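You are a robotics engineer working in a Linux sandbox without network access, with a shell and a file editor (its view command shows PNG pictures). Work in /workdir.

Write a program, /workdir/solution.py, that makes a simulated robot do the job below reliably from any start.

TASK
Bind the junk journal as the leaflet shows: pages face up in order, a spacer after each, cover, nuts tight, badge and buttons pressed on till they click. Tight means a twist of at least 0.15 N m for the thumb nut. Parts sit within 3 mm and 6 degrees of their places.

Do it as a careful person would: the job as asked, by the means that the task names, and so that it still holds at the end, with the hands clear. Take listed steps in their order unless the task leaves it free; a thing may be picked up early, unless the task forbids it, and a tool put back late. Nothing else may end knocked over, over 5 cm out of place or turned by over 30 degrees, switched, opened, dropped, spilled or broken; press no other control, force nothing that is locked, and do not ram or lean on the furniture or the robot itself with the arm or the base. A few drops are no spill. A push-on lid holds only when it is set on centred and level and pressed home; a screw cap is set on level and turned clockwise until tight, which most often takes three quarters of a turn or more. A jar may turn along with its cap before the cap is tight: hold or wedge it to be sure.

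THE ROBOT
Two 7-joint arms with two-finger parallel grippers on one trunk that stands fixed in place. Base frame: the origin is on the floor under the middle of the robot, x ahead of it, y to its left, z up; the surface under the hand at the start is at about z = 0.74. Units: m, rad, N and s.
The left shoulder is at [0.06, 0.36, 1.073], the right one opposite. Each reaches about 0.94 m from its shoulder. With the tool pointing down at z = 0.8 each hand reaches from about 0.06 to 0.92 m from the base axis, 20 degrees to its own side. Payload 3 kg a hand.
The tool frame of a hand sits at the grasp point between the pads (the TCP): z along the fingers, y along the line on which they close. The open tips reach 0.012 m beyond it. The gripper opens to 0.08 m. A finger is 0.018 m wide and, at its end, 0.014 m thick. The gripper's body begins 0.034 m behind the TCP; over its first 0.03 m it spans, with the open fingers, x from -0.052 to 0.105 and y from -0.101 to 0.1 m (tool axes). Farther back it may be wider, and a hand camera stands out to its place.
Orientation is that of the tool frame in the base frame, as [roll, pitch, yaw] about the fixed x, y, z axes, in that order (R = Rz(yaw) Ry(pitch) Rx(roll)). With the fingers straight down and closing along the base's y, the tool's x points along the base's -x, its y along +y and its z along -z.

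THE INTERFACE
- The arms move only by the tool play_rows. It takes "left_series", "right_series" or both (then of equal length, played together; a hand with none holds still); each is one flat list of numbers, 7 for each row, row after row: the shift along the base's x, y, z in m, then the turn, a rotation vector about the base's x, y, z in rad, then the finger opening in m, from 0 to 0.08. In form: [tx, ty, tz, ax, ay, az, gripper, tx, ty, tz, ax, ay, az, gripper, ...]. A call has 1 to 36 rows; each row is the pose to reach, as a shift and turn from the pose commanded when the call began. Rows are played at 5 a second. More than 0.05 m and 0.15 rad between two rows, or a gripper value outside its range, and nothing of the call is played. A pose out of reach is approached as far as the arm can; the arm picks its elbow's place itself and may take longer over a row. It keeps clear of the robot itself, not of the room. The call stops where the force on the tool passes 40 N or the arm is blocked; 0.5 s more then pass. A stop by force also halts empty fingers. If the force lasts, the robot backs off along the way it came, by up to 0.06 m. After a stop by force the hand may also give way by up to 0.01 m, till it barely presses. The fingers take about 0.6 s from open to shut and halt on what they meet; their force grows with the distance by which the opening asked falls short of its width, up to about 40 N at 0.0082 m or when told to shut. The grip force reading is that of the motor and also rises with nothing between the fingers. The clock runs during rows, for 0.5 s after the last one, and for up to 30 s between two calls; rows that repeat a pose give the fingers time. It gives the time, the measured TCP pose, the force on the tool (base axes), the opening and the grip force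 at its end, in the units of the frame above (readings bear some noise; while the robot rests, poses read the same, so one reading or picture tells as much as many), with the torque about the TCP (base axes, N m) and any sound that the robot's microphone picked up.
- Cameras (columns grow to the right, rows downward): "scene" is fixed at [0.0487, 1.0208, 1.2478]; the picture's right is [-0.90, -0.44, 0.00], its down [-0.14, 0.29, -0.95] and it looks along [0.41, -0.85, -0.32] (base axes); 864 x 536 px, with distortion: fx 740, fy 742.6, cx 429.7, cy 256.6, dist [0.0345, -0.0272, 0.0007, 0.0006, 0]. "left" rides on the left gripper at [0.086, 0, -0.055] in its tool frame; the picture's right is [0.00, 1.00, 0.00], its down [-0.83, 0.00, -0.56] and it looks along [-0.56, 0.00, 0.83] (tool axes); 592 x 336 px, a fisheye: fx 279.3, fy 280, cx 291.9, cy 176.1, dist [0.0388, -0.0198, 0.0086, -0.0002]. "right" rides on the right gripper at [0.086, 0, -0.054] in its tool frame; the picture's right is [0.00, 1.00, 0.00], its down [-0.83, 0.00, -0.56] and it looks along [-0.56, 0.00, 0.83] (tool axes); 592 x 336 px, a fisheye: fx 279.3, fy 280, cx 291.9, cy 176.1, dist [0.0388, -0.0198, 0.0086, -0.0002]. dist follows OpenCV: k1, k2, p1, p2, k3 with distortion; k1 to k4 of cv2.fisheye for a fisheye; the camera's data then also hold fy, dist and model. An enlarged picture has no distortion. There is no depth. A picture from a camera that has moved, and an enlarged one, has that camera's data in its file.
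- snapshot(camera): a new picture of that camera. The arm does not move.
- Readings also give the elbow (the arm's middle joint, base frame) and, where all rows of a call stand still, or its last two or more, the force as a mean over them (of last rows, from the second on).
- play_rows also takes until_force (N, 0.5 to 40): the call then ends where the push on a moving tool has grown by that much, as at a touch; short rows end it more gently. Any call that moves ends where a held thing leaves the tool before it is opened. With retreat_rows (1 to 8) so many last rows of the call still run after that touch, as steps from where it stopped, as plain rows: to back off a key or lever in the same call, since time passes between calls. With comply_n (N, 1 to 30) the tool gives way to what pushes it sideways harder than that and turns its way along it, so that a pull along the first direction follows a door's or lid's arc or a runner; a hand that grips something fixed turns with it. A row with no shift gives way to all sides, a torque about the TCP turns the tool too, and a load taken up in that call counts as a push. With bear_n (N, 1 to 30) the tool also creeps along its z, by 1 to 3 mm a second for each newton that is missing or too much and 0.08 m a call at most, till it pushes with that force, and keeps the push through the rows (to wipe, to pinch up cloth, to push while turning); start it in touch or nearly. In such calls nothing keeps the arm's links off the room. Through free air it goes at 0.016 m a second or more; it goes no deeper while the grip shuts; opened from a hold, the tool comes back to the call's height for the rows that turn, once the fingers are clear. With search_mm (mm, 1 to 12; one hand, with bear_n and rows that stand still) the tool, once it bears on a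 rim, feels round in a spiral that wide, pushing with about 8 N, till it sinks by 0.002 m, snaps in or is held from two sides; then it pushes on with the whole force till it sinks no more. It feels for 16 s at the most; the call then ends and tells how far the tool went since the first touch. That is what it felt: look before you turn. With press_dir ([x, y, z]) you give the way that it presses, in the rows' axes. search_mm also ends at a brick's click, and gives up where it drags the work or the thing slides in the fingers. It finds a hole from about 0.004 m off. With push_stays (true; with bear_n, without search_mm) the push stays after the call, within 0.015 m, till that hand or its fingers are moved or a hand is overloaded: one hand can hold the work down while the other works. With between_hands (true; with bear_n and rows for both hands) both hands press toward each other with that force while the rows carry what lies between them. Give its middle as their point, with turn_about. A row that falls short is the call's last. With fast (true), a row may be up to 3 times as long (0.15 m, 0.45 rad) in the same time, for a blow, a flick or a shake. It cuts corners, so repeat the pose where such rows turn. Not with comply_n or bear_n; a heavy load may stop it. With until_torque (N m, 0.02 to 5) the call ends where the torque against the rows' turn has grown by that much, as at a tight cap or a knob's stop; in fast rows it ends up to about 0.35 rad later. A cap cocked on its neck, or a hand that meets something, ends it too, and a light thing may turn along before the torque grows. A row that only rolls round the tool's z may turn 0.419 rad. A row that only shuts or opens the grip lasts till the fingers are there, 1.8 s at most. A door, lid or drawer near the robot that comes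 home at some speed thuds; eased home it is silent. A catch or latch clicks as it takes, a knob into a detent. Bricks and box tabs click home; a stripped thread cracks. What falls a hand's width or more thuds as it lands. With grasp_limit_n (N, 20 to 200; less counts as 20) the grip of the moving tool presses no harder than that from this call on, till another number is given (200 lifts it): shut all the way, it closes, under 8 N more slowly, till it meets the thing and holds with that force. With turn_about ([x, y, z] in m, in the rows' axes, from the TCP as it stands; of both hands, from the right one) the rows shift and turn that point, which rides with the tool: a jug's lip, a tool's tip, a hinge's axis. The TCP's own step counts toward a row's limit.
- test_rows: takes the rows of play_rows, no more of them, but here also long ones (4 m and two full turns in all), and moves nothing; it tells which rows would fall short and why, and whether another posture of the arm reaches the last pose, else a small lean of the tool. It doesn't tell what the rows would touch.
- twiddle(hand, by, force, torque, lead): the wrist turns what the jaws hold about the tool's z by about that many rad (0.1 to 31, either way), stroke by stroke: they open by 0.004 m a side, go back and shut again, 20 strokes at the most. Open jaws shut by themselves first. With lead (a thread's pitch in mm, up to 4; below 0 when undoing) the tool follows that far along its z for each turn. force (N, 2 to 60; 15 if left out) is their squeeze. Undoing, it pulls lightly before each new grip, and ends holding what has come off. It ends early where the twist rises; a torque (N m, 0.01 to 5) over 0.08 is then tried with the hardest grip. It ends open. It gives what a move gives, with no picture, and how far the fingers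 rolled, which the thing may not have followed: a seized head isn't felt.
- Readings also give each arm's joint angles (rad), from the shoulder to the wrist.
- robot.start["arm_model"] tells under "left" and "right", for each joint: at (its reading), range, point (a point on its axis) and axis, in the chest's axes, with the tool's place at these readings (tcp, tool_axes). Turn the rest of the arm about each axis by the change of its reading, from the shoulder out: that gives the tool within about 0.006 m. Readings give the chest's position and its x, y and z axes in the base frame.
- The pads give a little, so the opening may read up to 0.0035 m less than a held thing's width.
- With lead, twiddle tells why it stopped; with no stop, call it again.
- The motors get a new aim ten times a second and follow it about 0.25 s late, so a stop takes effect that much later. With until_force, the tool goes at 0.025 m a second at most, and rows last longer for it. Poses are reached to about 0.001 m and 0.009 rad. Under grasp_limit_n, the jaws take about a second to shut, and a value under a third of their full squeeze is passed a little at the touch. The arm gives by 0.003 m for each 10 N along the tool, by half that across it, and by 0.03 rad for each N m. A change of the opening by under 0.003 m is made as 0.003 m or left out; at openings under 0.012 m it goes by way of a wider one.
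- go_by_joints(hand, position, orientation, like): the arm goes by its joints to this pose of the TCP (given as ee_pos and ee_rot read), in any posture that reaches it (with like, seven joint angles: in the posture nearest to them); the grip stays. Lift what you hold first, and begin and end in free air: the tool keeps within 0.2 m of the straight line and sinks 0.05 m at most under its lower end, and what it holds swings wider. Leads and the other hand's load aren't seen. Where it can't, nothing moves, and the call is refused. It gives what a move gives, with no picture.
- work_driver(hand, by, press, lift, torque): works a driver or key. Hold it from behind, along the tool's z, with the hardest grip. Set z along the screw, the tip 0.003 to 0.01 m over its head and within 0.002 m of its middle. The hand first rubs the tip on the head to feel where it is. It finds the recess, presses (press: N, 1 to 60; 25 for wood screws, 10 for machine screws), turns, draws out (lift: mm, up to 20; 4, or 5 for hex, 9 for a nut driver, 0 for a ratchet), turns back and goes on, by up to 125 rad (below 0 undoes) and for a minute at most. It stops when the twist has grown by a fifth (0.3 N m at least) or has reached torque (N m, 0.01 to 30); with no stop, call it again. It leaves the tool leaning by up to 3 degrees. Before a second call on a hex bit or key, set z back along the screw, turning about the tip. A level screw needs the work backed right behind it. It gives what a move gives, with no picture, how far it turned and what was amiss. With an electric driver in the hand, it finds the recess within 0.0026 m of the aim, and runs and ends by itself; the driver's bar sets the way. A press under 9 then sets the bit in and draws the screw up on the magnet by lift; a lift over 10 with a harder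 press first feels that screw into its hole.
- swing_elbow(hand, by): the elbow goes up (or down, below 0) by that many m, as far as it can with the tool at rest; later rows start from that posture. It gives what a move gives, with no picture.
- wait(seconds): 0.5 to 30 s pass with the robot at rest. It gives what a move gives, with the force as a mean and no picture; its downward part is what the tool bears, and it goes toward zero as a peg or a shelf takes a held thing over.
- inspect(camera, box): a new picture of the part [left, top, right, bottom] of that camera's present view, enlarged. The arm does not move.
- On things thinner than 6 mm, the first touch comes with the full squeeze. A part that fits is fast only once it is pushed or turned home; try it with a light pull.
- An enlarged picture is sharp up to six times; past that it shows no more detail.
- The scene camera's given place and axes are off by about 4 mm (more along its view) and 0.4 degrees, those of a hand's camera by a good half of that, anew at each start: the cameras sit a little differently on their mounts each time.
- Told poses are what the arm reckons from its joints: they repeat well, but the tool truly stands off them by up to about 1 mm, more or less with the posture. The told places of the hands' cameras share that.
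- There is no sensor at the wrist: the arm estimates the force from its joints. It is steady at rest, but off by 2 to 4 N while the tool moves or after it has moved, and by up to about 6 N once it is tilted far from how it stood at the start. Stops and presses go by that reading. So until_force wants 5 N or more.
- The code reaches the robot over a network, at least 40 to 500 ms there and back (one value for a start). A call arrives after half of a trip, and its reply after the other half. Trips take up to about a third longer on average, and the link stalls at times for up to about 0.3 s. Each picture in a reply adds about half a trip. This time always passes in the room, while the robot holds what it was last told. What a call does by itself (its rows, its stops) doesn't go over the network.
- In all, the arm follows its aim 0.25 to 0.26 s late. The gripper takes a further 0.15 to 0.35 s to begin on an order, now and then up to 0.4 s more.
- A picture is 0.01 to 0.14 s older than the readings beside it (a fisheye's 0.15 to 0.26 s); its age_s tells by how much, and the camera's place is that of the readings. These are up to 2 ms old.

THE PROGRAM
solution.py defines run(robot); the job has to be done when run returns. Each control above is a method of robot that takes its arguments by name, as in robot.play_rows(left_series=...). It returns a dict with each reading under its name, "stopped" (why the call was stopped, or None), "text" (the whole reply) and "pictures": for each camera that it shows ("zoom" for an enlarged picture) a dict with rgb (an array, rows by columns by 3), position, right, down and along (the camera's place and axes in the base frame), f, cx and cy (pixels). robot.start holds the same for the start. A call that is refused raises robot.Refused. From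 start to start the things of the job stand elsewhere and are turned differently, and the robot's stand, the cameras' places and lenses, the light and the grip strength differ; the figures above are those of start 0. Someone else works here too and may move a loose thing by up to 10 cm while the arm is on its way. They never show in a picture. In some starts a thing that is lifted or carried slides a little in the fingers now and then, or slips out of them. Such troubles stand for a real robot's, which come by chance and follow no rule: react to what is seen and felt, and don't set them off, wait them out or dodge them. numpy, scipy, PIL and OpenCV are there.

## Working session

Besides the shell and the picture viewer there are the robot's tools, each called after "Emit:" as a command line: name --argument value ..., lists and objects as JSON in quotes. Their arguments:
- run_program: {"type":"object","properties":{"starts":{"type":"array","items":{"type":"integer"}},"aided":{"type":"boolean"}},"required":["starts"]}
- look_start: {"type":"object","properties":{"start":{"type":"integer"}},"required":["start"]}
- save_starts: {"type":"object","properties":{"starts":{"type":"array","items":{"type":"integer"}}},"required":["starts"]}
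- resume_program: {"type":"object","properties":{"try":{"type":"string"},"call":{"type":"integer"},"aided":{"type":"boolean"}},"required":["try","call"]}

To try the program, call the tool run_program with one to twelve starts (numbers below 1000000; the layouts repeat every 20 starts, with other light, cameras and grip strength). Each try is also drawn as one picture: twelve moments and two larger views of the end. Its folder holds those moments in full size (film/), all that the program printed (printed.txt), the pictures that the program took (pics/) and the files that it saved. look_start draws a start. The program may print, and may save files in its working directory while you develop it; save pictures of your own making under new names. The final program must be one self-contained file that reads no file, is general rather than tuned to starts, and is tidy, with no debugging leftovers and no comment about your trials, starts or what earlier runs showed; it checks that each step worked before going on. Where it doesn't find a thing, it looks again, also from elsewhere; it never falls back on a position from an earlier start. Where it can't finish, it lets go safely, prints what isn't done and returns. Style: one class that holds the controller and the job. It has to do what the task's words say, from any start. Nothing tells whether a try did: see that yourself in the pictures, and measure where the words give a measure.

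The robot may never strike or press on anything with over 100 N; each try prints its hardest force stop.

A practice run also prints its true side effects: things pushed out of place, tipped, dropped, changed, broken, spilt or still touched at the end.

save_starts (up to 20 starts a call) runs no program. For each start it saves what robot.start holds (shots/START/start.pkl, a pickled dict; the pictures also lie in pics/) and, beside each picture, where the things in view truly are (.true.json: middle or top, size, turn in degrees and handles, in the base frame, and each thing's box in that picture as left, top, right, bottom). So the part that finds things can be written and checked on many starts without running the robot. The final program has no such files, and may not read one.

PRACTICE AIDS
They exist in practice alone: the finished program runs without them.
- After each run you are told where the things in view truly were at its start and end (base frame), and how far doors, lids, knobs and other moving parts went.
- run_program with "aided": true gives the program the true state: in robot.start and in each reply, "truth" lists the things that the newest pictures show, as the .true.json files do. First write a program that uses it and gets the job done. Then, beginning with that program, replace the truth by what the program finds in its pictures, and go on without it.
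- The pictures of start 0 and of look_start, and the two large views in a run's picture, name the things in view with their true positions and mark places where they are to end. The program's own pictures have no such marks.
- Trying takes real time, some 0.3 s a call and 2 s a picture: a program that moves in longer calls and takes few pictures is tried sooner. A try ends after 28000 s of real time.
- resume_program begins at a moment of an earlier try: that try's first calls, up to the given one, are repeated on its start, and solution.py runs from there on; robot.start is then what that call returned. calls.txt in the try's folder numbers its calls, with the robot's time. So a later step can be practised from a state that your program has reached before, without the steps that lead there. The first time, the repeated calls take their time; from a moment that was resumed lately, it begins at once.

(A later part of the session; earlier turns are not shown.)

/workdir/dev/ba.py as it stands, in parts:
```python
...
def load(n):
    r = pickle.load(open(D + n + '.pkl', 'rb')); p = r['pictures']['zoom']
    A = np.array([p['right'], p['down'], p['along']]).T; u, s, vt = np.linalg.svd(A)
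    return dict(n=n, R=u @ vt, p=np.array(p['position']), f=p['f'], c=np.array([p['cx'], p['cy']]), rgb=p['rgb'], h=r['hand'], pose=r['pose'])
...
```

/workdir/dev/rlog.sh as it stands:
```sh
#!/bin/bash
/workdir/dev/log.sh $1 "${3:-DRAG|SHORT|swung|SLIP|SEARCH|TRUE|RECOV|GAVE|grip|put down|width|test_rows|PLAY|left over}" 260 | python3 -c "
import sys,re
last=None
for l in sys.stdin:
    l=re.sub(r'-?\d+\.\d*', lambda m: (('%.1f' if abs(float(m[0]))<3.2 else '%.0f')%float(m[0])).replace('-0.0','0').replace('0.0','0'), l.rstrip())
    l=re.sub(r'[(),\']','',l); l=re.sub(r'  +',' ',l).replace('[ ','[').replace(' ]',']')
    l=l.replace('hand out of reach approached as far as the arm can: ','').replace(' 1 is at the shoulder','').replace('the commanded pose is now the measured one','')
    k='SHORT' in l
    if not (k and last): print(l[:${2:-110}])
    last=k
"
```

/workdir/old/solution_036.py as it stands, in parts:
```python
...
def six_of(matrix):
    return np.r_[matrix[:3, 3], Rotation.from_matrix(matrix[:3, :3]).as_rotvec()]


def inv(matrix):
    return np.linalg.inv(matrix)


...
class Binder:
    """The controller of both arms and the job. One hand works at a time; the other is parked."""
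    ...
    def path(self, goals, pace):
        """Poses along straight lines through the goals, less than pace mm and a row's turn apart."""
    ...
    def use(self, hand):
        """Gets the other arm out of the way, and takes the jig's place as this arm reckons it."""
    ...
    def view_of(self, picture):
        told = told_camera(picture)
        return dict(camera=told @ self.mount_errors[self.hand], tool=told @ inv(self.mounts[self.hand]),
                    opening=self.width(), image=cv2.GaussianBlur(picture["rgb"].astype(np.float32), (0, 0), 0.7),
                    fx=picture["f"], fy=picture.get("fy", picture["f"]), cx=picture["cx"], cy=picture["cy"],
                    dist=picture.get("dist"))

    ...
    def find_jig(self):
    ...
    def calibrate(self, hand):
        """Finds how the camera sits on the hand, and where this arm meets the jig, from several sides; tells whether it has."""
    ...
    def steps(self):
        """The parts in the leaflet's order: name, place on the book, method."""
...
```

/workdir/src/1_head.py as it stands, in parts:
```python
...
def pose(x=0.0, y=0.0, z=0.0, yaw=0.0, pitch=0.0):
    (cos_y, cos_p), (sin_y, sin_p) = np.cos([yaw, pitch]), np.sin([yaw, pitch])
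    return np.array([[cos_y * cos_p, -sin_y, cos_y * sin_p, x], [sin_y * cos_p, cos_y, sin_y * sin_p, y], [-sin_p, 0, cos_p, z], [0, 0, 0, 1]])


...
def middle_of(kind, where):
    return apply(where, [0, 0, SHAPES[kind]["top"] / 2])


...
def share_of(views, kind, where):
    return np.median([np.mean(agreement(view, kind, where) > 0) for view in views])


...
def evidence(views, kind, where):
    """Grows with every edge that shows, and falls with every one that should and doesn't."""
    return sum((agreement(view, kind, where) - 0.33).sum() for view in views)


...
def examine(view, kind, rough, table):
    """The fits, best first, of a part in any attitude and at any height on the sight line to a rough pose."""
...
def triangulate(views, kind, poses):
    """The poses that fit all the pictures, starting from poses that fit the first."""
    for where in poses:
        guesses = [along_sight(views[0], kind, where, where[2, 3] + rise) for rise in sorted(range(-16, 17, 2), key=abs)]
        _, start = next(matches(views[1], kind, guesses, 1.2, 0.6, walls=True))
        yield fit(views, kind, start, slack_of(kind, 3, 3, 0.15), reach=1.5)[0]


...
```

```bash
cd /workdir; cat dev/log.sh dev/drops.sh; for k in button nut badge; do echo == $k; grep -h "scrutinized $k" runs/0[23]*/log.txt 2>/dev/null | cut -c1-160 | tail -70; done
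```

```text
#!/bin/bash
# log.sh run [grep pattern to keep] [width]
grep -v sighting /workdir/runs/$1/log.txt | sed 's/array//g; s/np.float64//g; s/np.True_/T/; s/np.False_/F/; s/  */ /g' | grep -E "${2:-.}" | cut -c1-${3:-150}
for s in $2; do echo == $s; dev/rlog.sh $1_start$s 70 "=====|TRUE|FIND|DRAWN|down at|SLIP|seen|PUSH|GAVE|SQUARE|grip|DRAG|HANDOVER|touch" | sed -E 's/^\[([0-9]+) v[0-9]+\] ===== /\n\1 =/; s/^\[[0-9]+ v[0-9]+\] //; s/seen\? [a-z]+ \[.*\] ([0-9.]+) .*/seen \1/; s/TRUE blue/TB/; s/TRUE at/T/; s/ yaw/ y/; s/ err.*//; s/REJECTED/REJ/; s/down at ([0-9]+) [0-9]+/d\1/; s/SQUARE UP/SQ/; s/DRAWN HOME.*/DH/; s/FIND POSTS/FP/; s/\.[0-9]//g; s/SLIPPED.*/SLIP/; s/grip \[(.*)\] ([0-9]+) (T|F)[a-z]* ([0-9]+).*/g\2\3\4/; s/PUSH DOWN /PD/' | awk 'NF==0{printf "\n"; next}{printf "%s | ", $0} END{print ""}' | cut -c1-${3:-300}; done
== button
[1198 v184]   scrutinized button [ -83.46 -174.76   -0.12   -0.     -0.01   -0.  ] 0.35 [0.48 1.   0.49] 20.69
[1220 v190]   scrutinized button [-14.55 -14.44  25.79  -0.    -1.72  -0.  ] 98.72 [0.44 0.56 0.63] 8.95
[1234 v193]   scrutinized button [-55.85  29.38  14.59  -1.42  -0.     0.  ] 81.23 [0.54 0.52 0.48] 8.16
[1250 v197]   scrutinized button [-52.58  32.01   2.28  -1.39  -0.     0.  ] 79.78 [0.59 0.62 0.32] 8.28
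[1264 v200]   scrutinized button [-132.03   78.65   63.66   -1.24   -0.     -0.  ] 71.08 [0.37 0.43 0.  ] -23.0
[1292 v208]   scrutinized button [-11.55  -9.41  32.76   0.    -1.65   0.  ] 94.65 [0.24 0.48 0.56] 2.47
[1311 v214]   scrutinized button [-22.21  -9.22  45.87  -0.02   1.22   0.02] 69.7 [0.46 0.47 0.52] 7.22
[1336 v221]   scrutinized button [ -83.71 -174.76    0.23    0.     -0.01   -0.02] 0.67 [0.7 1.  1. ] 54.86
[672 v69]   scrutinized button [-124.2   -43.87    0.95   -0.      0.02   -0.  ] 1.04 [0.56 1.   1.  ] 54.49
[1408 v182]   scrutinized button [-108.86 -137.22    0.28    0.      0.02   -0.01] 0.9 [1.   1.   0.84] 69.47
[171 v20]   scrutinized button [-130.67    0.97    9.63   -2.65   -1.53    0.  ] 175.08 [0.8  0.91 0.72] 74.57
[267 v25]   scrutinized button [-171.   -121.66    1.9    -0.01    0.05   -0.01] 2.76 [0.67 1.   0.83] 51.69
[161 v19]   scrutinized button [-170.49 -118.29    8.21    2.72   -1.56   -0.14] 174.94 [0.94 0.81 0.72] 74.56
[255 v24]   scrutinized button [-108.93 -149.5     1.16    0.      0.02    0.  ] 0.88 [0.4  1.   0.98] 40.86
[172 v19]   scrutinized button [-129.88   10.4     7.9     2.67   -1.56   -0.18] 172.71 [0.89 0.91 0.89] 101.16
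[272 v24]   scrutinized button [-126.51  -61.1     0.19    0.01    0.01    0.  ] 0.61 [1.   0.73 1.  ] 57.82
[157 v19]   scrutinized button [-130.85  -28.06    9.02   -1.56    2.72   -0.  ] 179.66 [0.7  0.93 0.91] 84.03
[244 v24]   scrutinized button [-128.69   30.33    0.67    0.      0.04    0.01] 2.13 [1.   0.89 1.  ] 70.63
[175 v19]   scrutinized button [-130.53   30.91    9.19   -0.     -3.05    0.15] 172.57 [0.84 0.9  0.88] 96.39
[273 v24]   scrutinized button [-101.86 -140.33    0.3    -0.      0.01    0.01] 0.69 [0.5 1.  1. ] 50.33
[164 v19]   scrutinized button [-111.74 -149.68    8.67    3.13    0.17    0.02] 179.23 [0.95 0.95 0.89] 109.94
[2249 v282]   scrutinized button [ -65.89 -211.87    1.57   -0.01    0.06   -0.04] 3.47 [0.44 0.87 1.  ] 44.1
[2291 v287]   scrutinized button [ -32.04 -117.36    1.83    0.01    0.04    0.  ] 2.58 [0.71 1.   0.98] 55.73
[2325 v292]   scrutinized button [-195.81 -182.      0.94   -0.01    0.04   -0.  ] 2.28 [0.96 0.71 1.  ] 56.21
[1292 v171]   scrutinized button [-115.74 -169.51   -0.52    0.     -0.     -0.  ] 0.2 [1.   0.76 1.  ] 58.88
[1328 v176]   scrutinized button [ 31.3  -67.1    0.81  -0.     0.01  -0.05] 0.61 [0.45 1.   1.  ] 49.42
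[1850 v260]   scrutinized button [-22.69 -80.41   0.38   0.01   0.02  -0.02] 1.05 [0.94 0.95 0.79] 49.97
[1890 v265]   scrutinized button [-16.51 -99.8    6.1   -0.56  -0.01  -0.07] 32.25 [0.49 1.   1.  ] 54.27
[1943 v270]   scrutinized button [-129.93  -39.08    0.59   -0.01   -0.01   -0.  ] 0.7 [1.   1.   0.62] 49.09
[1510 v190]   scrutinized button [-77.95 -83.43   1.87   0.01   0.04  -0.01] 2.43 [0.77 1.   1.  ] 56.8
[1552 v195]   scrutinized button [-52.18 -56.78   5.87   0.49  -0.52  -0.08] 40.91 [0.87 1.   0.71] 67.97
[1596 v200]   scrutinized button [-173.75 -120.62    1.18    0.      0.01    0.05] 0.49 [0.75 1.   1.  ] 57.41
[1306 v148]   scrutinized button [-48.5   28.73  75.31   1.66  -0.02  -0.02] 95.08 [0.63 0.19 0.  ] -3.44
[1320 v151]   scrutinized button [-72.43   0.92  51.12   0.01   1.63  -0.01] 93.6 [0.38 0.61 0.54] 12.42
[1335 v154]   scrutinized button [-72.53 -23.22  17.24   0.     1.44  -0.  ] 82.23 [0.28 0.6  0.78] -5.56
[1349 v157]   scrutinized button [-69.32  -4.26  23.15   0.     1.38  -0.  ] 78.96 [0.36 0.7  0.69] 3.91
[1364 v160]   scrutinized button [-72.52   1.15  51.07   0.     1.63  -0.  ] 93.65 [0.4  0.55 0.54] 8.85
[1380 v163]   scrutinized button [ 50.25 -36.91  15.81  -1.6    0.    -0.  ] 91.41 [0.55 0.42 0.58] -5.13
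[1395 v166]   scrutinized button [-146.11  -70.76    7.33    0.76    1.36    0.01] 89.28 [0.74 0.85 0.69] 28.43
[1447 v171]   scrutinized button [-112.75 -143.36    1.45   -0.      0.02   -0.01] 1.08 [0.71 1.   1.  ] 58.12
[1487 v176]   scrutinized button [ 0.82 -7.84 47.15  0.01  0.03  0.  ] 1.67 [0.69 1.   0.95] 58.87
[1530 v181]   scrutinized button [-110.04 -148.51    1.15    0.      0.01    0.  ] 0.81 [0.58 1.   1.  ] 54.81
[2165 v269]   scrutinized button [-108.65  -41.58    1.09   -0.      0.02    0.01] 1.27 [1. 1. 1.] 73.42
[2202 v274]   scrutinized button [  57.93 -108.62   14.32   -2.71    1.56    0.02] 178.96 [0.93 0.88 0.95] 111.0
[2234 v279]   scrutinized button [  58.26 -108.6    13.51   -0.01    3.13    0.04] 178.28 [0.97 0.93 0.95] 110.88
[2261 v283]   scrutinized button [  58.18 -108.59   13.98   -2.72    1.56   -0.02] 179.05 [0.94 0.86 0.81] 95.55
[2285 v287]   scrutinized button [  58.16 -108.6    13.94   -2.7     1.56   -0.01] 178.9 [0.98 0.93 0.92] 108.35
[2318 v291]   scrutinized button [  58.29 -108.57   13.66   -2.69    1.55    0.03] 177.52 [0.91 0.92 0.97] 110.61
[2342 v295]   scrutinized button [ 48.97 -85.7    9.02  -1.55  -2.73  -0.05] 178.31 [0.67 0.92 0.92] 83.8
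[2432 v299]   scrutinized button [-127.93  -39.12    0.92    0.      0.01    0.  ] 0.55 [1. 1. 1.] 71.42
[1606 v161]   scrutinized button [ -3.58 -13.16  45.96  -0.     0.01  -0.  ] 0.75 [0.69 0.98 1.  ] 66.41
[1655 v166]   scrutinized button [-110.06 -150.25    0.9    -0.      0.01    0.01] 0.79 [0.54 1.   1.  ] 50.62
[1699 v171]   scrutinized button [-65.96 -80.09   8.93  -1.56   2.71   0.01] 179.25 [0.84 0.9  0.84] 92.53
[1802 v176]   scrutinized button [-127.49  -41.46    0.24   -0.      0.01    0.  ] 0.45 [1.   1.   0.88] 64.95
[1284 v170]   scrutinized button [-35.12  -3.41  39.23  -0.01   0.01   0.  ] 0.58 [0.81 0.98 0.76] 55.28
[1325 v175]   scrutinized button [-130.27  -40.19    0.91    0.      0.01    0.  ] 0.48 [1. 1. 1.] 72.22
[1362 v180]   scrutinized button [-29.45 -18.17  39.38   0.01  -0.     0.  ] 0.44 [0.48 1.   0.98] 54.26
[1404 v185]   scrutinized button [-131.17  -39.74    0.77   -0.      0.03    0.  ] 1.73 [1. 1. 1.] 76.47
[634 v62]   scrutinized button [-16.94 -79.28   0.39   0.01   0.02  -0.  ] 1.48 [1.   0.97 0.98] 69.35
[789 v76]   scrutinized button [-110.55 -149.58    0.63    0.      0.01    0.  ] 0.49 [0.73 1.   1.  ] 53.36
[858 v86]   scrutinized button [ -19.13 -135.34    1.1     0.01    1.41   -0.01] 80.94 [0.5  0.63 0.65] 10.22
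[874 v89]   scrutinized button [ -18.76 -155.01   -5.88    0.02    1.49   -0.02] 85.22 [0.63 0.62 0.58] 15.67
[897 v94]   scrutinized button [-72.83 -14.53  47.88  -0.04   1.51   0.04] 86.38 [0.11 0.69 0.73] 17.64
[913 v97]   scrutinized button [  29.59 -153.41   38.85   -0.      1.14    0.  ] 65.36 [0.42 0.53 0.47] 12.43
[929 v100]   scrutinized button [ 50.69 -28.78  13.16   1.08  -0.05  -0.02] 61.82 [0.52 0.53 0.55] 8.79
[944 v103]   scrutinized button [-71.74 -11.98  42.72  -0.     1.54   0.  ] 88.37 [0.11 0.7  0.66] 19.84
[960 v106]   scrutinized button [ 47.56 -39.06  24.02  -0.94  -0.08   0.04] 54.28 [0.57 0.67 0.25] 2.94
[977 v109]   scrutinized button [-19.6  -35.34  70.2   -1.2   -0.03   0.02] 68.95 [0.59 0.76 0.23] -5.46
[993 v112]   scrutinized button [  0.31 -49.57  -0.4   -1.55  -0.02   0.02] 88.72 [0.59 0.55 0.26] -0.33
[1010 v116]   scrutinized button [-209.91   87.93   -0.3    -0.01    0.01    0.  ] 0.6 [0.97 0.78 1.  ] 57.67
== nut
[1157 v151]   scrutinized nut [22.63 -1.53 16.57 -0.02  0.03  0.01] 1.77 [1. 1. 1.] 140.7
[1185 v155]   scrutinized nut [-5.28 -1.73 17.18  0.    0.03  0.01] 1.73 [1.   0.98 0.99] 138.76
[1215 v159]   scrutinized nut [23.76 -1.59 16.79  0.01  0.04  0.  ] 2.06 [0.96 0.98 0.99] 138.63
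[1240 v163]   scrutinized nut [ 3.63 19.15 16.75 -0.    0.02  0.  ] 1.41 [0.98 0.98 1.  ] 138.58
[1263 v167]   scrutinized nut [ 3.74 19.44 16.63  0.02  0.03  0.  ] 1.81 [0.96 0.98 0.99] 140.56
[1289 v171]   scrutinized nut [22.63  1.28 16.47  0.01  0.01  0.01] 0.82 [0.98 0.99 0.99] 140.06
[1319 v175]   scrutinized nut [47.18  2.   16.23  0.    0.02  0.  ] 1.23 [0.98 0.97 0.99] 135.33
[1344 v179]   scrutinized nut [18.05  3.15 16.9   0.01  0.02  0.  ] 1.16 [0.98 1.   0.99] 143.31
[1366 v183]   scrutinized nut [19.87 27.4  11.85 -0.86  0.02 -0.01] 49.12 [0.91 0.97 0.9 ] 99.76
[1396 v187]   scrutinized nut [23.13 63.62  0.53 -0.    0.02  0.  ] 1.14 [0.99 0.99 1.  ] 136.42
[1524 v194]   scrutinized nut [42.75 19.59 16.61  0.02  0.    0.  ] 1.33 [0.96 0.99 0.95] 127.41
[1549 v198]   scrutinized nut [22.45 -0.19 16.24  0.    0.02  0.  ] 0.99 [0.99 0.99 1.  ] 138.56
[1578 v202]   scrutinized nut [-6.34 -0.02 17.5  -0.01  0.05  0.  ] 3.07 [1.   0.97 0.99] 138.25
[1607 v206]   scrutinized nut [12.15 18.17 17.24  0.01  0.03  0.  ] 1.95 [0.95 0.99 0.99] 138.75
[1629 v210]   scrutinized nut [12.42 18.09 16.54  0.    0.02  0.  ] 1.29 [0.97 0.99 0.99] 140.2
[1657 v214]   scrutinized nut [33.99 -2.28 16.2  -0.    0.02  0.  ] 1.1 [0.98 0.97 0.99] 135.03
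[1683 v218]   scrutinized nut [13.49 17.4  16.56  0.    0.02 -0.  ] 1.16 [0.99 0.99 0.99] 141.66
[1703 v222]   scrutinized nut [13.36 17.33 17.15  0.01  0.03 -0.  ] 1.66 [0.91 1.   1.  ] 115.09
[1730 v226]   scrutinized nut [13.23 17.57 17.27  0.01  0.03  0.  ] 1.75 [0.99 0.99 0.99] 142.03
[1755 v230]   scrutinized nut [ 14.01 -11.01  16.14  -0.     0.03   0.  ] 1.43 [0.97 0.99 0.97] 138.18
[1780 v234]   scrutinized nut [ 14.68 -29.68  10.5    0.54   0.03  -0.07] 30.88 [0.92 0.96 0.96] 105.92
[1811 v238]   scrutinized nut [ 13.74 -56.82   2.16   0.19   0.02   0.  ] 10.71 [0.92 1.   0.96] 114.94
[1855 v243]   scrutinized nut [-107.64 -150.71    0.58    0.02    0.03    0.  ] 1.67 [1.   0.99 1.  ] 130.91
[1370 v170]   scrutinized nut [33.   34.85 58.77  0.07 -0.03  0.03] 4.66 [1.   0.92 0.81] 99.11
[1412 v175]   scrutinized nut [ -98.35 -150.94   11.04    0.03   -1.54    0.03] 87.96 [0.97 0.99 0.99] 75.69
[1440 v180]   scrutinized nut [ -87.54 -151.67    9.65    0.06   -1.53    0.06] 87.47 [0.95 0.97 0.96] 69.86
[1467 v184]   scrutinized nut [ -79.63 -150.62   11.59    0.05   -1.54    0.05] 88.03 [0.93 0.98 0.99] 72.95
[1494 v188]   scrutinized nut [ -77.5  -146.76   11.84    0.04   -1.53    0.04] 87.85 [0.72 0.96 0.98] 63.67
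[1507 v191]   scrutinized nut [ -77.54 -146.69   12.1     0.03   -1.52    0.03] 87.16 [0.78 0.88 1.  ] 62.71
[1520 v194]   scrutinized nut [ -77.46 -146.88   12.45    0.03   -1.54    0.03] 88.1 [0.97 0.95 0.98] 74.87
[1546 v198]   scrutinized nut [ -72.5  -145.3    11.36    0.     -1.53    0.  ] 87.75 [0.78 0.88 0.98] 61.74
[1558 v201]   scrutinized nut [ -72.47 -145.85   12.05    0.     -1.54    0.  ] 88.04 [0.85 0.99 0.99] 75.28
[1583 v205]   scrutinized nut [ -61.17 -144.25   86.1     0.02    1.56   -0.02] 89.34 [0.6  0.82 0.71] 44.83
[1596 v208]   scrutinized nut [ -72.22 -145.51   11.45    0.     -1.53    0.  ] 87.82 [0.95 1.   1.  ] 78.66
[1631 v212]   scrutinized nut [ -72.95 -138.64   12.45   -0.     -1.53   -0.  ] 87.73 [0.95 0.94 0.98] 68.86
[1658 v216]   scrutinized nut [ -72.62 -135.16   13.23   -0.01   -1.54   -0.01] 87.96 [0.82 0.9  1.  ] 67.39
[1683 v220]   scrutinized nut [ -72.52 -135.32   12.57    0.01   -1.52    0.01] 87.04 [1.   0.82 0.96] 68.54
[1709 v224]   scrutinized nut [ -72.58 -135.46   12.05   -0.     -1.53   -0.  ] 87.88 [0.6  0.97 0.94] 60.37
[1721 v227]   scrutinized nut [ -72.65 -135.22   12.06   -0.     -1.53   -0.  ] 87.5 [0.8  0.91 0.99] 64.86
[1734 v230]   scrutinized nut [ -64.86 -144.05   52.38    0.05    1.62   -0.05] 92.8 [0.76 0.76 0.68] 40.9
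[1747 v233]   scrutinized nut [ -59.46 -132.95   72.31    0.02    1.53   -0.02] 87.93 [0.68 0.76 0.85] 50.97
[1760 v236]   scrutinized nut [ -36.46 -143.36   47.02    0.01    1.56   -0.01] 89.4 [0.76 0.86 0.75] 66.62
[1800 v240]   scrutinized nut [ -52.77 -178.18   -0.32   -0.04    1.54    0.04] 88.47 [0.47 0.73 0.54] 18.53
[1812 v243]   scrutinized nut [ -71.11 -128.86   87.28    0.01    1.58   -0.01] 90.29 [0.65 0.75 0.68] 41.68
[1825 v246]   scrutinized nut [ -63.67 -140.23   71.55    0.01    1.82   -0.01] 104.17 [0.66 0.71 0.77] 27.88
[1838 v249]   scrutinized nut [ -61.   -177.73   10.58    0.03   -1.33    0.02] 76.19 [0.61 0.73 0.59] 17.71
[1851 v252]   scrutinized nut [ -80.85 -155.63   40.23    0.05    1.47   -0.03] 84.5 [0.54 0.74 0.81] 23.84
[1868 v255]   scrutinized nut [-65.24  -1.32  11.68  -0.01  -1.56  -0.01] 89.27 [0.65 0.56 0.44] 9.14
[1882 v258]   scrutinized nut [ -70.76 -206.8    62.67    0.      1.54   -0.01] 88.49 [0.77 0.8  0.84] 65.33
[1393 v190]   scrutinized nut [  -9.36 -136.06   19.6    -0.     -1.69   -0.  ] 96.8 [0.04 0.6  0.55] -5.63
[1406 v193]   scrutinized nut [   0.74 -150.09   19.01   -1.69    0.     -0.01] 97.09 [0.5  0.46 0.36] -9.43
[1419 v196]   scrutinized nut [ 29.91 -74.    69.33   1.02  -1.54   0.16] 105.57 [0.56 0.75 0.63] 18.24
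[1431 v199]   scrutinized nut [ 15.02 -58.37  72.1    0.97  -1.58   0.07] 106.15 [0.67 0.7  0.64] 27.21
[1444 v202]   scrutinized nut [ 20.44 -65.3   72.25   0.98  -1.58   0.08] 106.64 [0.69 0.69 0.6 ] 23.17
[1460 v205]   scrutinized nut [ 43.32 -76.67  69.13  -0.     0.04   0.01] 2.21 [0.8  0.97 0.94] 87.96
[1502 v210]   scrutinized nut [-54.83 -95.83  80.01  -0.07   1.15   0.04] 66.25 [0.74 0.87 0.68] 14.85
[1516 v213]   scrutinized nut [-175.71  -85.31  -12.29   -0.18   -1.15   -0.09] 66.82 [0.5  0.6  0.54] 14.72
[1529 v217]   scrutinized nut [-52.35 -91.93  57.21   0.04   1.07  -0.02] 61.08 [0.59 0.79 0.54] -12.9
[1545 v221]   scrutinized nut [ 26.54 -77.49  63.73   0.09   0.07   0.  ] 6.36 [0.74 0.94 0.91] 83.9
[1594 v226]   scrutinized nut [-101.18 -142.24   56.79    0.04    0.02    0.  ] 2.81 [1.   1.   0.98] 127.08
[1639 v236]   scrutinized nut [-101.01 -142.4    56.26    0.04    0.02   -0.  ] 2.56 [0.98 0.96 0.97] 124.92
[1676 v241]   scrutinized nut [ -98.94 -177.92   10.72   -1.15   -0.65   -0.01] 75.55 [0.5  0.67 0.48] -2.88
[1690 v244]   scrutinized nut [-117.67 -180.83   82.69   -1.58    0.13   -0.13] 90.68 [0.71 0.69 0.37] -5.27
[1703 v247]   scrutinized nut [-102.21 -166.36    5.82    1.64    0.93   -0.02] 108.27 [0.53 0.57 0.38] -15.99
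[1719 v252]   scrutinized nut [ -99.37 -147.22   56.02    0.03   -0.01    0.  ] 1.98 [1.   0.99 0.96] 127.57
[1765 v257]   scrutinized nut [-103.75 -178.85   52.7    -0.76    1.15    0.07] 79.1 [0.45 0.39 0.46] -23.88
[1781 v262]   scrutinized nut [-102.18 -175.84   18.98    0.81    1.28   -0.07] 86.79 [0.11 0.26 0.55] -32.13
[1798 v266]   scrutinized nut [ -89.97 -163.76   55.23    0.04    0.05   -0.01] 3.59 [0.97 0.98 0.86] 113.3
[1834 v271]   scrutinized nut [-136.94 -149.35   46.49   -0.04    1.56    0.04] 89.58 [0.85 0.83 0.82] 81.32
[1864 v276]   scrutinized nut [ -85.99 -164.34   55.99    0.06    0.09    0.02] 6.39 [0.88 1.   0.91] 96.71
== badge
[1117 v156]   scrutinized badge [ 17.27 -85.12  11.18   2.98  -0.02  -0.09] 169.98 [0.49 0.97 1.  ] 119.33
[1210 v161]   scrutinized badge [-148.4    20.17   -0.53   -0.04    0.05   -0.4 ] 3.9 [0.89 0.65 0.8 ] 77.96
[1238 v171]   scrutinized badge [-12.45 -13.01  44.75   0.03   0.08  -0.04] 4.69 [0.89 0.65 0.88] 80.66
[1278 v176]   scrutinized badge [-140.07  -59.66   -0.33    0.06    0.07   -0.01] 5.47 [0.89 0.65 0.89] 83.91
[1320 v181]   scrutinized badge [-129.5  -129.08    0.76    0.03    0.05   -0.  ] 3.4 [0.85 0.94 0.85] 97.81
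[1360 v186]   scrutinized badge [-11.9  -19.8   33.22   0.03  -2.13   2.28] 86.07 [0.74 0.36 0.46] -7.19
[1375 v189]   scrutinized badge [ 36.68 -26.95  27.86  -1.68   0.01  -0.  ] 96.13 [0.68 0.48 0.67] -5.14
[1388 v192]   scrutinized badge [-33.71  -5.84  15.67  -1.84   0.63   1.98] 86.91 [0.62 0.47 0.46] -10.51
[1402 v195]   scrutinized badge [-53.87 -14.03  39.53  -1.83   0.43   1.93] 85.71 [0.44 0.5  0.5 ] -3.19
[1415 v198]   scrutinized badge [ 27.06 -19.22  22.8   -1.83   0.62   1.69] 92.41 [0.5  0.5  0.53] 5.05
[1437 v201]   scrutinized badge [58.98  7.71 26.92 -0.19 -0.52  1.34] 29.37 [0.53 0.45 0.48] -9.99
[1450 v204]   scrutinized badge [ 53.65 116.14  27.46   1.91  -0.02   0.02] 109.4 [0.5  0.28 0.17] -33.51
[1464 v207]   scrutinized badge [ 37.58 114.85  33.52   1.95  -0.09   0.06] 111.98 [0.4  0.33 0.22] -44.16
[1477 v210]   scrutinized badge [ 59.94 115.92  29.35   0.05  -2.57   1.77] 110.88 [0.53 0.31 0.18] -40.6
[1491 v213]   scrutinized badge [ 60.87 110.45  19.43  -0.02  -1.79  -2.56] 69.94 [0.48 0.41 0.15] -26.56
[1504 v216]   scrutinized badge [69.37 -2.04 23.83 -1.37 -1.36  1.09] 102.34 [0.63 0.5  0.58] -3.75
[1518 v219]   scrutinized badge [ 26.92 -11.66  45.03  -0.45   1.55   0.48] 91.17 [0.47 0.51 0.71] 6.79
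[1533 v222]   scrutinized badge [ 53.28 -18.67  22.73  -0.45   1.05   1.  ] 62.28 [0.38 0.49 0.41] -20.45
[1550 v226]   scrutinized badge [ 2.62 -7.64 44.36 -0.01 -0.02  0.  ] 1.11 [0.85 0.81 0.83] 78.27
[1600 v231]   scrutinized badge [-140.59  -28.46    0.03   -0.13    0.04   -2.74] 5.59 [0.82 0.82 0.88] 91.94
[1654 v236]   scrutinized badge [-170.27 -109.11    0.4    -0.04    0.15    0.01] 8.9 [0.93 0.82 0.87] 96.63
[1694 v241]   scrutinized badge [-150.19  -29.38    0.12    0.04    0.12   -0.02] 6.98 [0.95 0.67 0.93] 91.3
[1733 v246]   scrutinized badge [-170.01 -109.41    0.48   -0.01    0.14    0.01] 8.12 [0.95 0.85 0.9 ] 101.93
[1770 v251]   scrutinized badge [-139.78  -28.48    0.33    0.05    0.08   -0.01] 5.53 [0.82 0.92 0.89] 98.58
[1240 v158]   scrutinized badge [-18.2  -43.57  13.26  -0.57  -0.03   0.03] 32.68 [0.82 0.93 0.71] 92.26
[1275 v162]   scrutinized badge [-19.22 -49.91   8.44  -0.09  -0.01   0.13] 5.44 [0.86 0.98 0.75] 99.76
[1321 v167]   scrutinized badge [-130.08 -130.09    1.29    0.04    0.06   -0.01] 4.03 [0.9  0.79 0.94] 95.98
[1361 v172]   scrutinized badge [ 3.36 -6.24 40.47  0.25  0.15 -0.03] 16.59 [0.86 0.68 0.78] 76.12
[1406 v177]   scrutinized badge [-130.19 -130.29    0.68    0.08    0.1    -0.02] 7.56 [0.74 0.79 0.85] 84.21
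[1441 v182]   scrutinized badge [-135.11  -67.86   -0.48    0.     -0.     -0.04] 0.28 [0.94 0.64 0.91] 87.44
[1000 v118]   scrutinized badge [-33.07 -73.1    9.89   3.14   0.12  -0.01] 179.52 [0.25 0.97 0.96] 90.07
[1093 v123]   scrutinized badge [-123.51 -106.74    0.36   -0.02    0.13    0.04] 7.58 [0.96 0.67 0.87] 91.37
[1137 v128]   scrutinized badge [-140.53    1.04    0.63    0.      0.06    0.  ] 3.28 [0.66 0.96 0.9 ] 94.75
[1180 v133]   scrutinized badge [-2.05 -7.22 44.77  0.06  0.08 -0.  ] 5.61 [0.89 0.73 0.85] 82.81
[1222 v138]   scrutinized badge [-120.09 -109.59    0.42    0.      0.05    0.01] 2.91 [0.65 0.98 0.9 ] 95.27
[1572 v190]   scrutinized badge [ 126.18 -304.17   -0.14    0.02    0.07    1.47] 4.05 [0.91 0.83 0.89] 102.88
[1620 v195]   scrutinized badge [-184.18  -20.79    0.11   -0.01    0.17    0.38] 9.82 [0.88 0.79 0.95] 100.03
[1664 v200]   scrutinized badge [-149.48 -169.76   -1.21   -0.11    0.03    0.02] 6.68 [0.85 0.83 0.85] 89.85
[1704 v205]   scrutinized badge [-164.49 -147.13   -0.71   -0.03    0.16   -0.33] 9.18 [0.91 0.73 0.72] 80.33
[1748 v210]   scrutinized badge [-177.01  -18.03   -0.53    0.      0.12    0.5 ] 6.64 [0.9  0.75 0.89] 93.94
[1791 v215]   scrutinized badge [-151.93 -168.36    0.4     0.05    0.09   -0.07] 5.83 [0.81 0.88 0.91] 97.78
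[1837 v220]   scrutinized badge [-176.33  -20.68   -0.53   -0.     -0.03   -0.24] 1.88 [0.82 0.9  0.87] 93.35
[1875 v225]   scrutinized badge [-137.55  -19.29   -0.25    0.01    0.04   -0.11] 2.22 [0.85 0.94 0.91] 101.17
[1918 v230]   scrutinized badge [-148.58 -168.21    0.24    0.04    0.1     0.38] 6.08 [0.84 0.81 0.96] 99.23
[1956 v235]   scrutinized badge [  18.93 -329.23   40.7    -0.67   -1.4    -2.13] 69.54 [0.34 0.47 0.55] -1.72
[1976 v241]   scrutinized badge [  31.02 -334.8    10.98    1.5    -0.13   -0.12] 85.92 [0.4  0.57 0.53] 2.1
[1990 v244]   scrutinized badge [  41.09 -346.56   23.28   -1.72    0.01   -0.07] 98.69 [0.26 0.54 0.74] -2.52
[2011 v247]   scrutinized badge [  23.78 -252.68    8.2     0.07    2.08   -2.25] 85.53 [0.46 0.28 0.53] -20.13
[2027 v251]   scrutinized badge [  23.89 -279.94   64.59    0.01   -1.93   -2.45] 76.4 [0.28 0.4  0.31] -21.46
[2043 v255]   scrutinized badge [-179.18 -127.96   -2.2    -0.08    0.02   -1.5 ] 4.36 [0.84 0.86 0.89] 100.88
[2084 v259]   scrutinized badge [-180.2   -19.5    -0.27    0.06    0.07    0.01] 5.15 [0.82 0.8  0.92] 93.13
[1162 v117]   scrutinized badge [ 1.47 -8.96 44.43  0.04  0.14 -0.  ] 8.43 [0.81 0.73 0.8 ] 77.02
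[1216 v122]   scrutinized badge [-150.91  -29.95    0.6     0.03    0.07   -0.01] 4.37 [0.86 0.8  0.83] 84.81
[1266 v127]   scrutinized badge [-46.98 -16.18  39.4    0.03   0.04   0.  ] 2.89 [0.93 0.71 0.94] 94.39
[1312 v132]   scrutinized badge [-150.91  -28.34    0.42    0.03    0.09    0.04] 5.53 [0.74 0.89 0.93] 93.19
[1362 v137]   scrutinized badge [-109.5  -240.38   -0.01    0.04    0.08    0.01] 5.4 [0.81 0.87 0.93] 95.97
[1414 v142]   scrutinized badge [-149.85  -28.53    0.15    0.06    0.08   -0.02] 5.84 [0.86 0.85 0.89] 97.16
[1464 v147]   scrutinized badge [-110.45 -239.61    0.34    0.05    0.09   -0.02] 5.63 [0.79 0.86 0.92] 92.58
[1514 v152]   scrutinized badge [-150.47  -30.42   -0.35   -0.03    0.05   -0.01] 3.5 [0.81 0.83 0.92] 93.76
[910 v120]   scrutinized badge [-103.69  -34.91    2.54   -0.26   -0.08    2.36] 12.15 [0.9  0.9  0.79] 101.02
[954 v125]   scrutinized badge [-106.92 -160.34   -1.39    0.07    0.14    1.19] 8.6 [0.79 0.72 0.87] 86.76
[1000 v130]   scrutinized badge [-110.51 -235.52   -1.04   -0.07    0.12   -0.12] 7.93 [0.79 0.8  0.87] 88.95
[1044 v135]   scrutinized badge [-110.06 -160.97   -0.51    0.01    0.04    0.02] 2.34 [0.86 0.95 0.83] 100.49
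[1085 v140]   scrutinized badge [ -7.05 -19.06  25.97  -0.06  -2.18   2.25] 88.17 [0.61 0.53 0.4 ] -3.18
[1098 v143]   scrutinized badge [-31.46 -26.7   54.71  -1.68   0.02   0.04] 96.16 [0.56 0.44 0.31] -14.01
[1111 v146]   scrutinized badge [-21.1  -27.    38.18  -0.13  -2.21  -2.1 ] 92.91 [0.74 0.45 0.41] -9.12
[1124 v149]   scrutinized badge [ 0.3  -7.77 43.06  0.02  0.1   0.01] 5.92 [0.9  0.8  0.83] 98.98
[1164 v154]   scrutinized badge [-111.5  -169.32    0.01    0.04    0.09   -0.01] 5.87 [0.8  0.84 0.89] 92.89
[1206 v159]   scrutinized badge [ -99.6  -249.46   -1.19   -0.01    0.03    0.03] 1.76 [0.88 0.87 0.91] 103.04
[231 v34]   scrutinized badge [-139.15  -30.77   -2.47   -0.01   -0.09   -0.49] 4.99 [0.89 0.9  0.73] 83.93
```

Emit:
save_starts --starts '[1002]'

```text
shots/1002: start.pkl, pics/000_scene.true.json, pics/000_right.true.json, pics/000_left.true.json
```

```bash
cd /workdir; ls runs/036_start1002/pics | grep png | sort -n | head -16 | tr '\n' ' '; cat > dev/replay1002.py <<'EOF'
import sys, json, pickle, types, glob
sys.path.insert(0, '/workdir/old')
import solution_036 as M
from solution_036 import *
from PIL import Image
np.set_printoptions(precision=2, suppress=True, linewidth=200)
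D = '/workdir/runs/036_start1002/pics/'
def pic(n, cam='zoom'):
    p = json.load(open(f'{D}{n:03d}_{cam}.json')); p['rgb'] = np.array(Image.open(f'{D}{n:03d}_{cam}.png').convert('RGB')); return p
zooms = sorted(int(f.split('/')[-1].split('_')[0]) for f in glob.glob(D + '*_zoom.png'))
snap = sorted(int(f.split('/')[-1].split('_')[0]) for f in glob.glob(D + '*_right.png'))
robot = types.SimpleNamespace(start=pickle.load(open('/workdir/shots/1002/start.pkl', 'rb')), snapshot=lambda camera: {'pictures': {camera: pic([s for s in snap if s][0], 'right')}})
b = Binder(robot)
queue = list(zooms)
def cu(points):
    n = queue.pop(0); v = b.view_of(pic(n)); v['n'] = n; b.last = n; return v
b.close_up = cu
b.aim = b.travel = lambda *a: None
b.park = lambda: None
b.feel = lambda spot: 0.0
b.find_jig(); print(b.calibrate('right'), b.calibrate('left'))
b.use('right'); b.find_leaflet
b.fitted = [(n, p) for n, p, _ in b.steps()][:-1]
print(six_of(b.jig))
def scr(n):
    queue[:] = [z for z in zooms if z >= n]
    views = [cu(0) for _ in range(3)]
    v = views[0]
    return views
if __name__ == '__main__':
    for n in [z for z in zooms if 712 <= z <= 830]:
        v = b.view_of(pic(n)); cam = inv(b.jig) @ v['camera']
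        ray = cam[:3, :3] @ [(v['image'].shape[1] / 2 - v['cx']) / v['fx'], (v['image'].shape[0] / 2 - v['cy']) / v['fy'], 1]
        print(n, 'cam', cam[:3, 3], 'f', round(v['fx']), 'centre z8', (cam[:3, 3] + ray * (8 - cam[2, 3]) / ray[2])[:2])
EOF
python3 dev/replay1002.py
```

```text
000_left.png 000_right.png 000_scene.png 003_right.png 004_zoom.png 007_zoom.png 010_zoom.png 012_zoom.png 015_zoom.png 017_zoom.png 027_zoom.png 030_zoom.png 032_zoom.png 035_zoom.png 037_zoom.png 045_zoom.png True True
[530.06 -51.46 739.06   0.     0.    -0.  ]
713 cam [ -5.41  51.   144.15] f 1309 centre z8 [109.54 -82.04]
724 cam [ -43.32 -110.74  377.89] f 657 centre z8 [ -46.12 -111.26]
725 cam [ -43.32 -110.74  377.89] f 2003 centre z8 [ -21.42 -156.61]
726 cam [ -43.32 -110.74  377.89] f 1988 centre z8 [   2.09 -154.1 ]
727 cam [ -43.32 -110.74  377.89] f 1970 centre z8 [ -9.07 -47.67]
729 cam [ -57.59 -101.86  260.12] f 1709 centre z8 [ -6.84 -48.83]
731 cam [-58.33 -10.28 259.73] f 1691 centre z8 [ -6.13 -63.28]
733 cam [ -43.52 -109.97  378.5 ] f 1950 centre z8 [  7.32 -47.79]
735 cam [ -50.69 -104.94  276.12] f 1709 centre z8 [  2.73 -48.34]
737 cam [-50.14 -12.5  275.53] f 1689 centre z8 [  3.89 -69.28]
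739 cam [ -43.03 -110.25  378.29] f 1973 centre z8 [  15.23 -154.89]
740 cam [ -43.03 -110.25  378.29] f 1738 centre z8 [23.58 28.97]
741 cam [ -43.03 -110.25  378.29] f 1955 centre z8 [-56.48 -32.95]
743 cam [-100.03  -76.29  203.32] f 1709 centre z8 [-61.16 -34.97]
745 cam [-99.57  15.65 203.03] f 1709 centre z8 [-60.39 -25.22]
752 cam [-56.92 -27.86 378.29] f 655 centre z8 [-60.17 -27.99]
753 cam [-56.92 -27.86 378.29] f 2040 centre z8 [-56.58 -34.36]
755 cam [-99.71 -81.2  203.32] f 1711 centre z8 [-60.32 -40.3 ]
757 cam [-98.96  10.35 201.93] f 1689 centre z8 [-59.64 -30.48]
759 cam [-56.83 -27.58 377.89] f 2028 centre z8 [-72.74  -5.75]
761 cam [-115.85  -50.9   212.42] f 1709 centre z8 [-74.8   -8.67]
763 cam [-115.9    39.85  212.53] f 1689 centre z8 [-74.53  -2.68]
765 cam [-57.13 -27.76 378.29] f 2018 centre z8 [-72.4    6.54]
767 cam [-110.46  -36.2   213.32] f 1709 centre z8 [-69.2    6.04]
769 cam [-110.12   55.13  212.64] f 1709 centre z8 [-69.29  11.7 ]
775 cam [-62.56   6.83 378.29] f 655 centre z8 [-65.84   6.55]
776 cam [-62.56   6.83 378.19] f 2025 centre z8 [-55.4   35.49]
778 cam [-99.17  -9.78 200.33] f 1691 centre z8 [-59.57  31.07]
780 cam [-98.34  82.67 201.63] f 1711 centre z8 [-59.17  41.87]
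782 cam [-62.96   6.63 377.99] f 2012 centre z8 [-55.49 -38.21]
785 cam [-98.21 -82.39 208.32] f 1706 centre z8 [-58.82 -40.89]
787 cam [-98.97   8.36 208.23] f 1691 centre z8 [-58.05 -32.84]
789 cam [-62.85   7.33 378.79] f 2034 centre z8 [-72.79  -7.89]
791 cam [-113.76  -50.3   254.72] f 1709 centre z8 [-64.14   1.74]
793 cam [-114.     41.83  254.03] f 1689 centre z8 [-64.2  -10.85]
796 cam [-148.21 -130.16  378.49] f 655 centre z8 [-150.79 -130.51]
806 cam [-71.24  -4.67 377.79] f 652 centre z8 [-73.3   -5.11]
807 cam [-71.24  -4.67 377.79] f 2006 centre z8 [-36.21 -35.23]
808 cam [-71.24  -4.67 377.79] f 2025 centre z8 [-54.38  13.96]
810 cam [-103.76  -36.2   273.82] f 1691 centre z8 [-50.32  18.17]
812 cam [-104.1    54.15  272.73] f 1691 centre z8 [-49.93  -0.8 ]
814 cam [-70.65  -4.47 377.69] f 2040 centre z8 [-71.83   4.46]
816 cam [-118.85  -48.64  278.22] f 1711 centre z8 [-63.14   5.79]
818 cam [-117.58   41.15  277.33] f 1709 centre z8 [-62.99 -15.44]
```

```bash
cd /workdir; cat > dev/r1002b.py <<'EOF'
from replay1002 import *
# triples of pictures: one from above and two from the sides
def centre(v, z):
    cam = v['camera']; ray = cam[:3, :3] @ [(v['image'].shape[1] / 2 - v['cx']) / v['fx'], (v['image'].shape[0] / 2 - v['cy']) / v['fy'], 1]
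    return cam[:3, 3] + ray * (z - cam[2, 3]) / ray[2]
vs = {n: b.view_of(pic(n)) for n in zooms if 724 <= n <= 1000}
ns = sorted(vs)
for i, n in enumerate(ns[:-2]):
    h = [vs[m]['camera'][2, 3] - b.table for m in ns[i:i + 3]]
    if h[0] > 350 and vs[n]['fx'] > 1000 and h[1] < 330 and h[2] < 330:
        views = [vs[m] for m in ns[i:i + 3]]
        rough = pose(*centre(views[0], b.table + 8)) @ pose(z=-2.5)
        poses = examine(views[0], 'button', rough, b.table)[:4]
        fits = [*triangulate(views, 'button', poses), *triangulate(views[::-1], 'button', examine(views[2], 'button', poses[0], b.table)[:4])]
        w = max(fits, key=lambda f: evidence(views, 'button', f))
        print(n, middle_of('button', inv(b.jig) @ w), round(np.degrees(np.arccos(w[2, 2]))), np.array([share_of([v], 'button', w) for v in views]), round(evidence(views, 'button', w), 1), flush=True)
EOF
cd dev; time python3 r1002b.py
```

```text
True True
[530.06 -51.46 739.06   0.     0.    -0.  ]
727 [-16.63 -47.02  74.67] 7 [0.44 0.71 0.21] -21.4
733 [-11.96 -40.92  87.14] 84 [0.69 0.67 0.37] -4.5
741 [-67.44 -18.25  33.66] 91 [0.49 0.76 0.66] 19.3
753 [-66.77 -18.57  38.37] 89 [0.24 0.82 0.68] 19.3
759 [-65.49  -2.3   16.6 ] 78 [0.4 0.8 0.8] 12.1
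765 [-63.21   7.57  10.99] 85 [0.34 0.77 0.61] 19.5
776 [-58.5   25.86  87.22] 82 [0.48 0.48 0.  ] -5.6
782 [-69.82 -20.47  51.64] 91 [0.26 0.78 0.59] 13.1
789 [-70.37  -4.15  41.12] 83 [0.39 0.78 0.78] 11.9
808 [-59.51   9.41  62.51] 58 [0.55 0.7  0.67] 4.3
814 [-74.03  -5.08  63.41] 85 [0.48 0.75 0.71] 28.8
832 [-71.18  -2.73  46.44] 85 [0.13 0.71 0.79] 26.3
838 [-59.5    9.43  63.17] 61 [0.6  0.74 0.67] 4.9
844 [-73.96  -4.42  63.55] 85 [0.46 0.82 0.72] 24.4
857 [-59.25  13.63  60.85] 91 [0.47 0.79 0.72] 9.5
863 [-59.9   25.42  56.04] 44 [0.56 0.6  0.69] 5.1
870 [-70.8    4.37  46.34] 87 [0.41 0.85 0.61] 22.5
885 [-55.21  34.4   13.09] 89 [0.53 0.55 0.65] 3.1
891 [-65.86   3.62  18.06] 86 [0.65 0.87 0.78] 21.5
903 [-56.2   30.58  69.73] 91 [0.62 0.46 0.75] 4.5
909 [-73.97  -3.36  62.97] 86 [0.5  0.87 0.67] 36.8
921 [-58.15  32.1   54.74] 94 [0.2  0.62 0.79] 11.1
927 [-70.19  12.9   47.02] 86 [0.31 0.8  0.62] 12.7
938 [-65.46   1.41  19.49] 85 [0.65 0.74 0.7 ] 41.1
949 [-55.71  30.2   20.78] 80 [0.37 0.57 0.57] -2.7
956 [-69.4  -20.78  50.06] 91 [0.33 0.82 0.72] 26.1
962 [-73.15  -4.72  58.54] 87 [0.5  0.87 0.69] 35.1
973 [-55.57  35.15  21.02] 97 [0.39 0.42 0.51] -9.3
979 [-55.45  33.12   6.59] 86 [0.5  0.56 0.63] -11.5
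986 [-64.62   6.52   9.93] 83 [0.53 0.78 0.71] 12.2
992 [-70.21   5.11  41.68] 84 [0.52 0.72 0.87] 38.9
real	1m20.156s
user	1m19.685s
sys	0m0.648s
```

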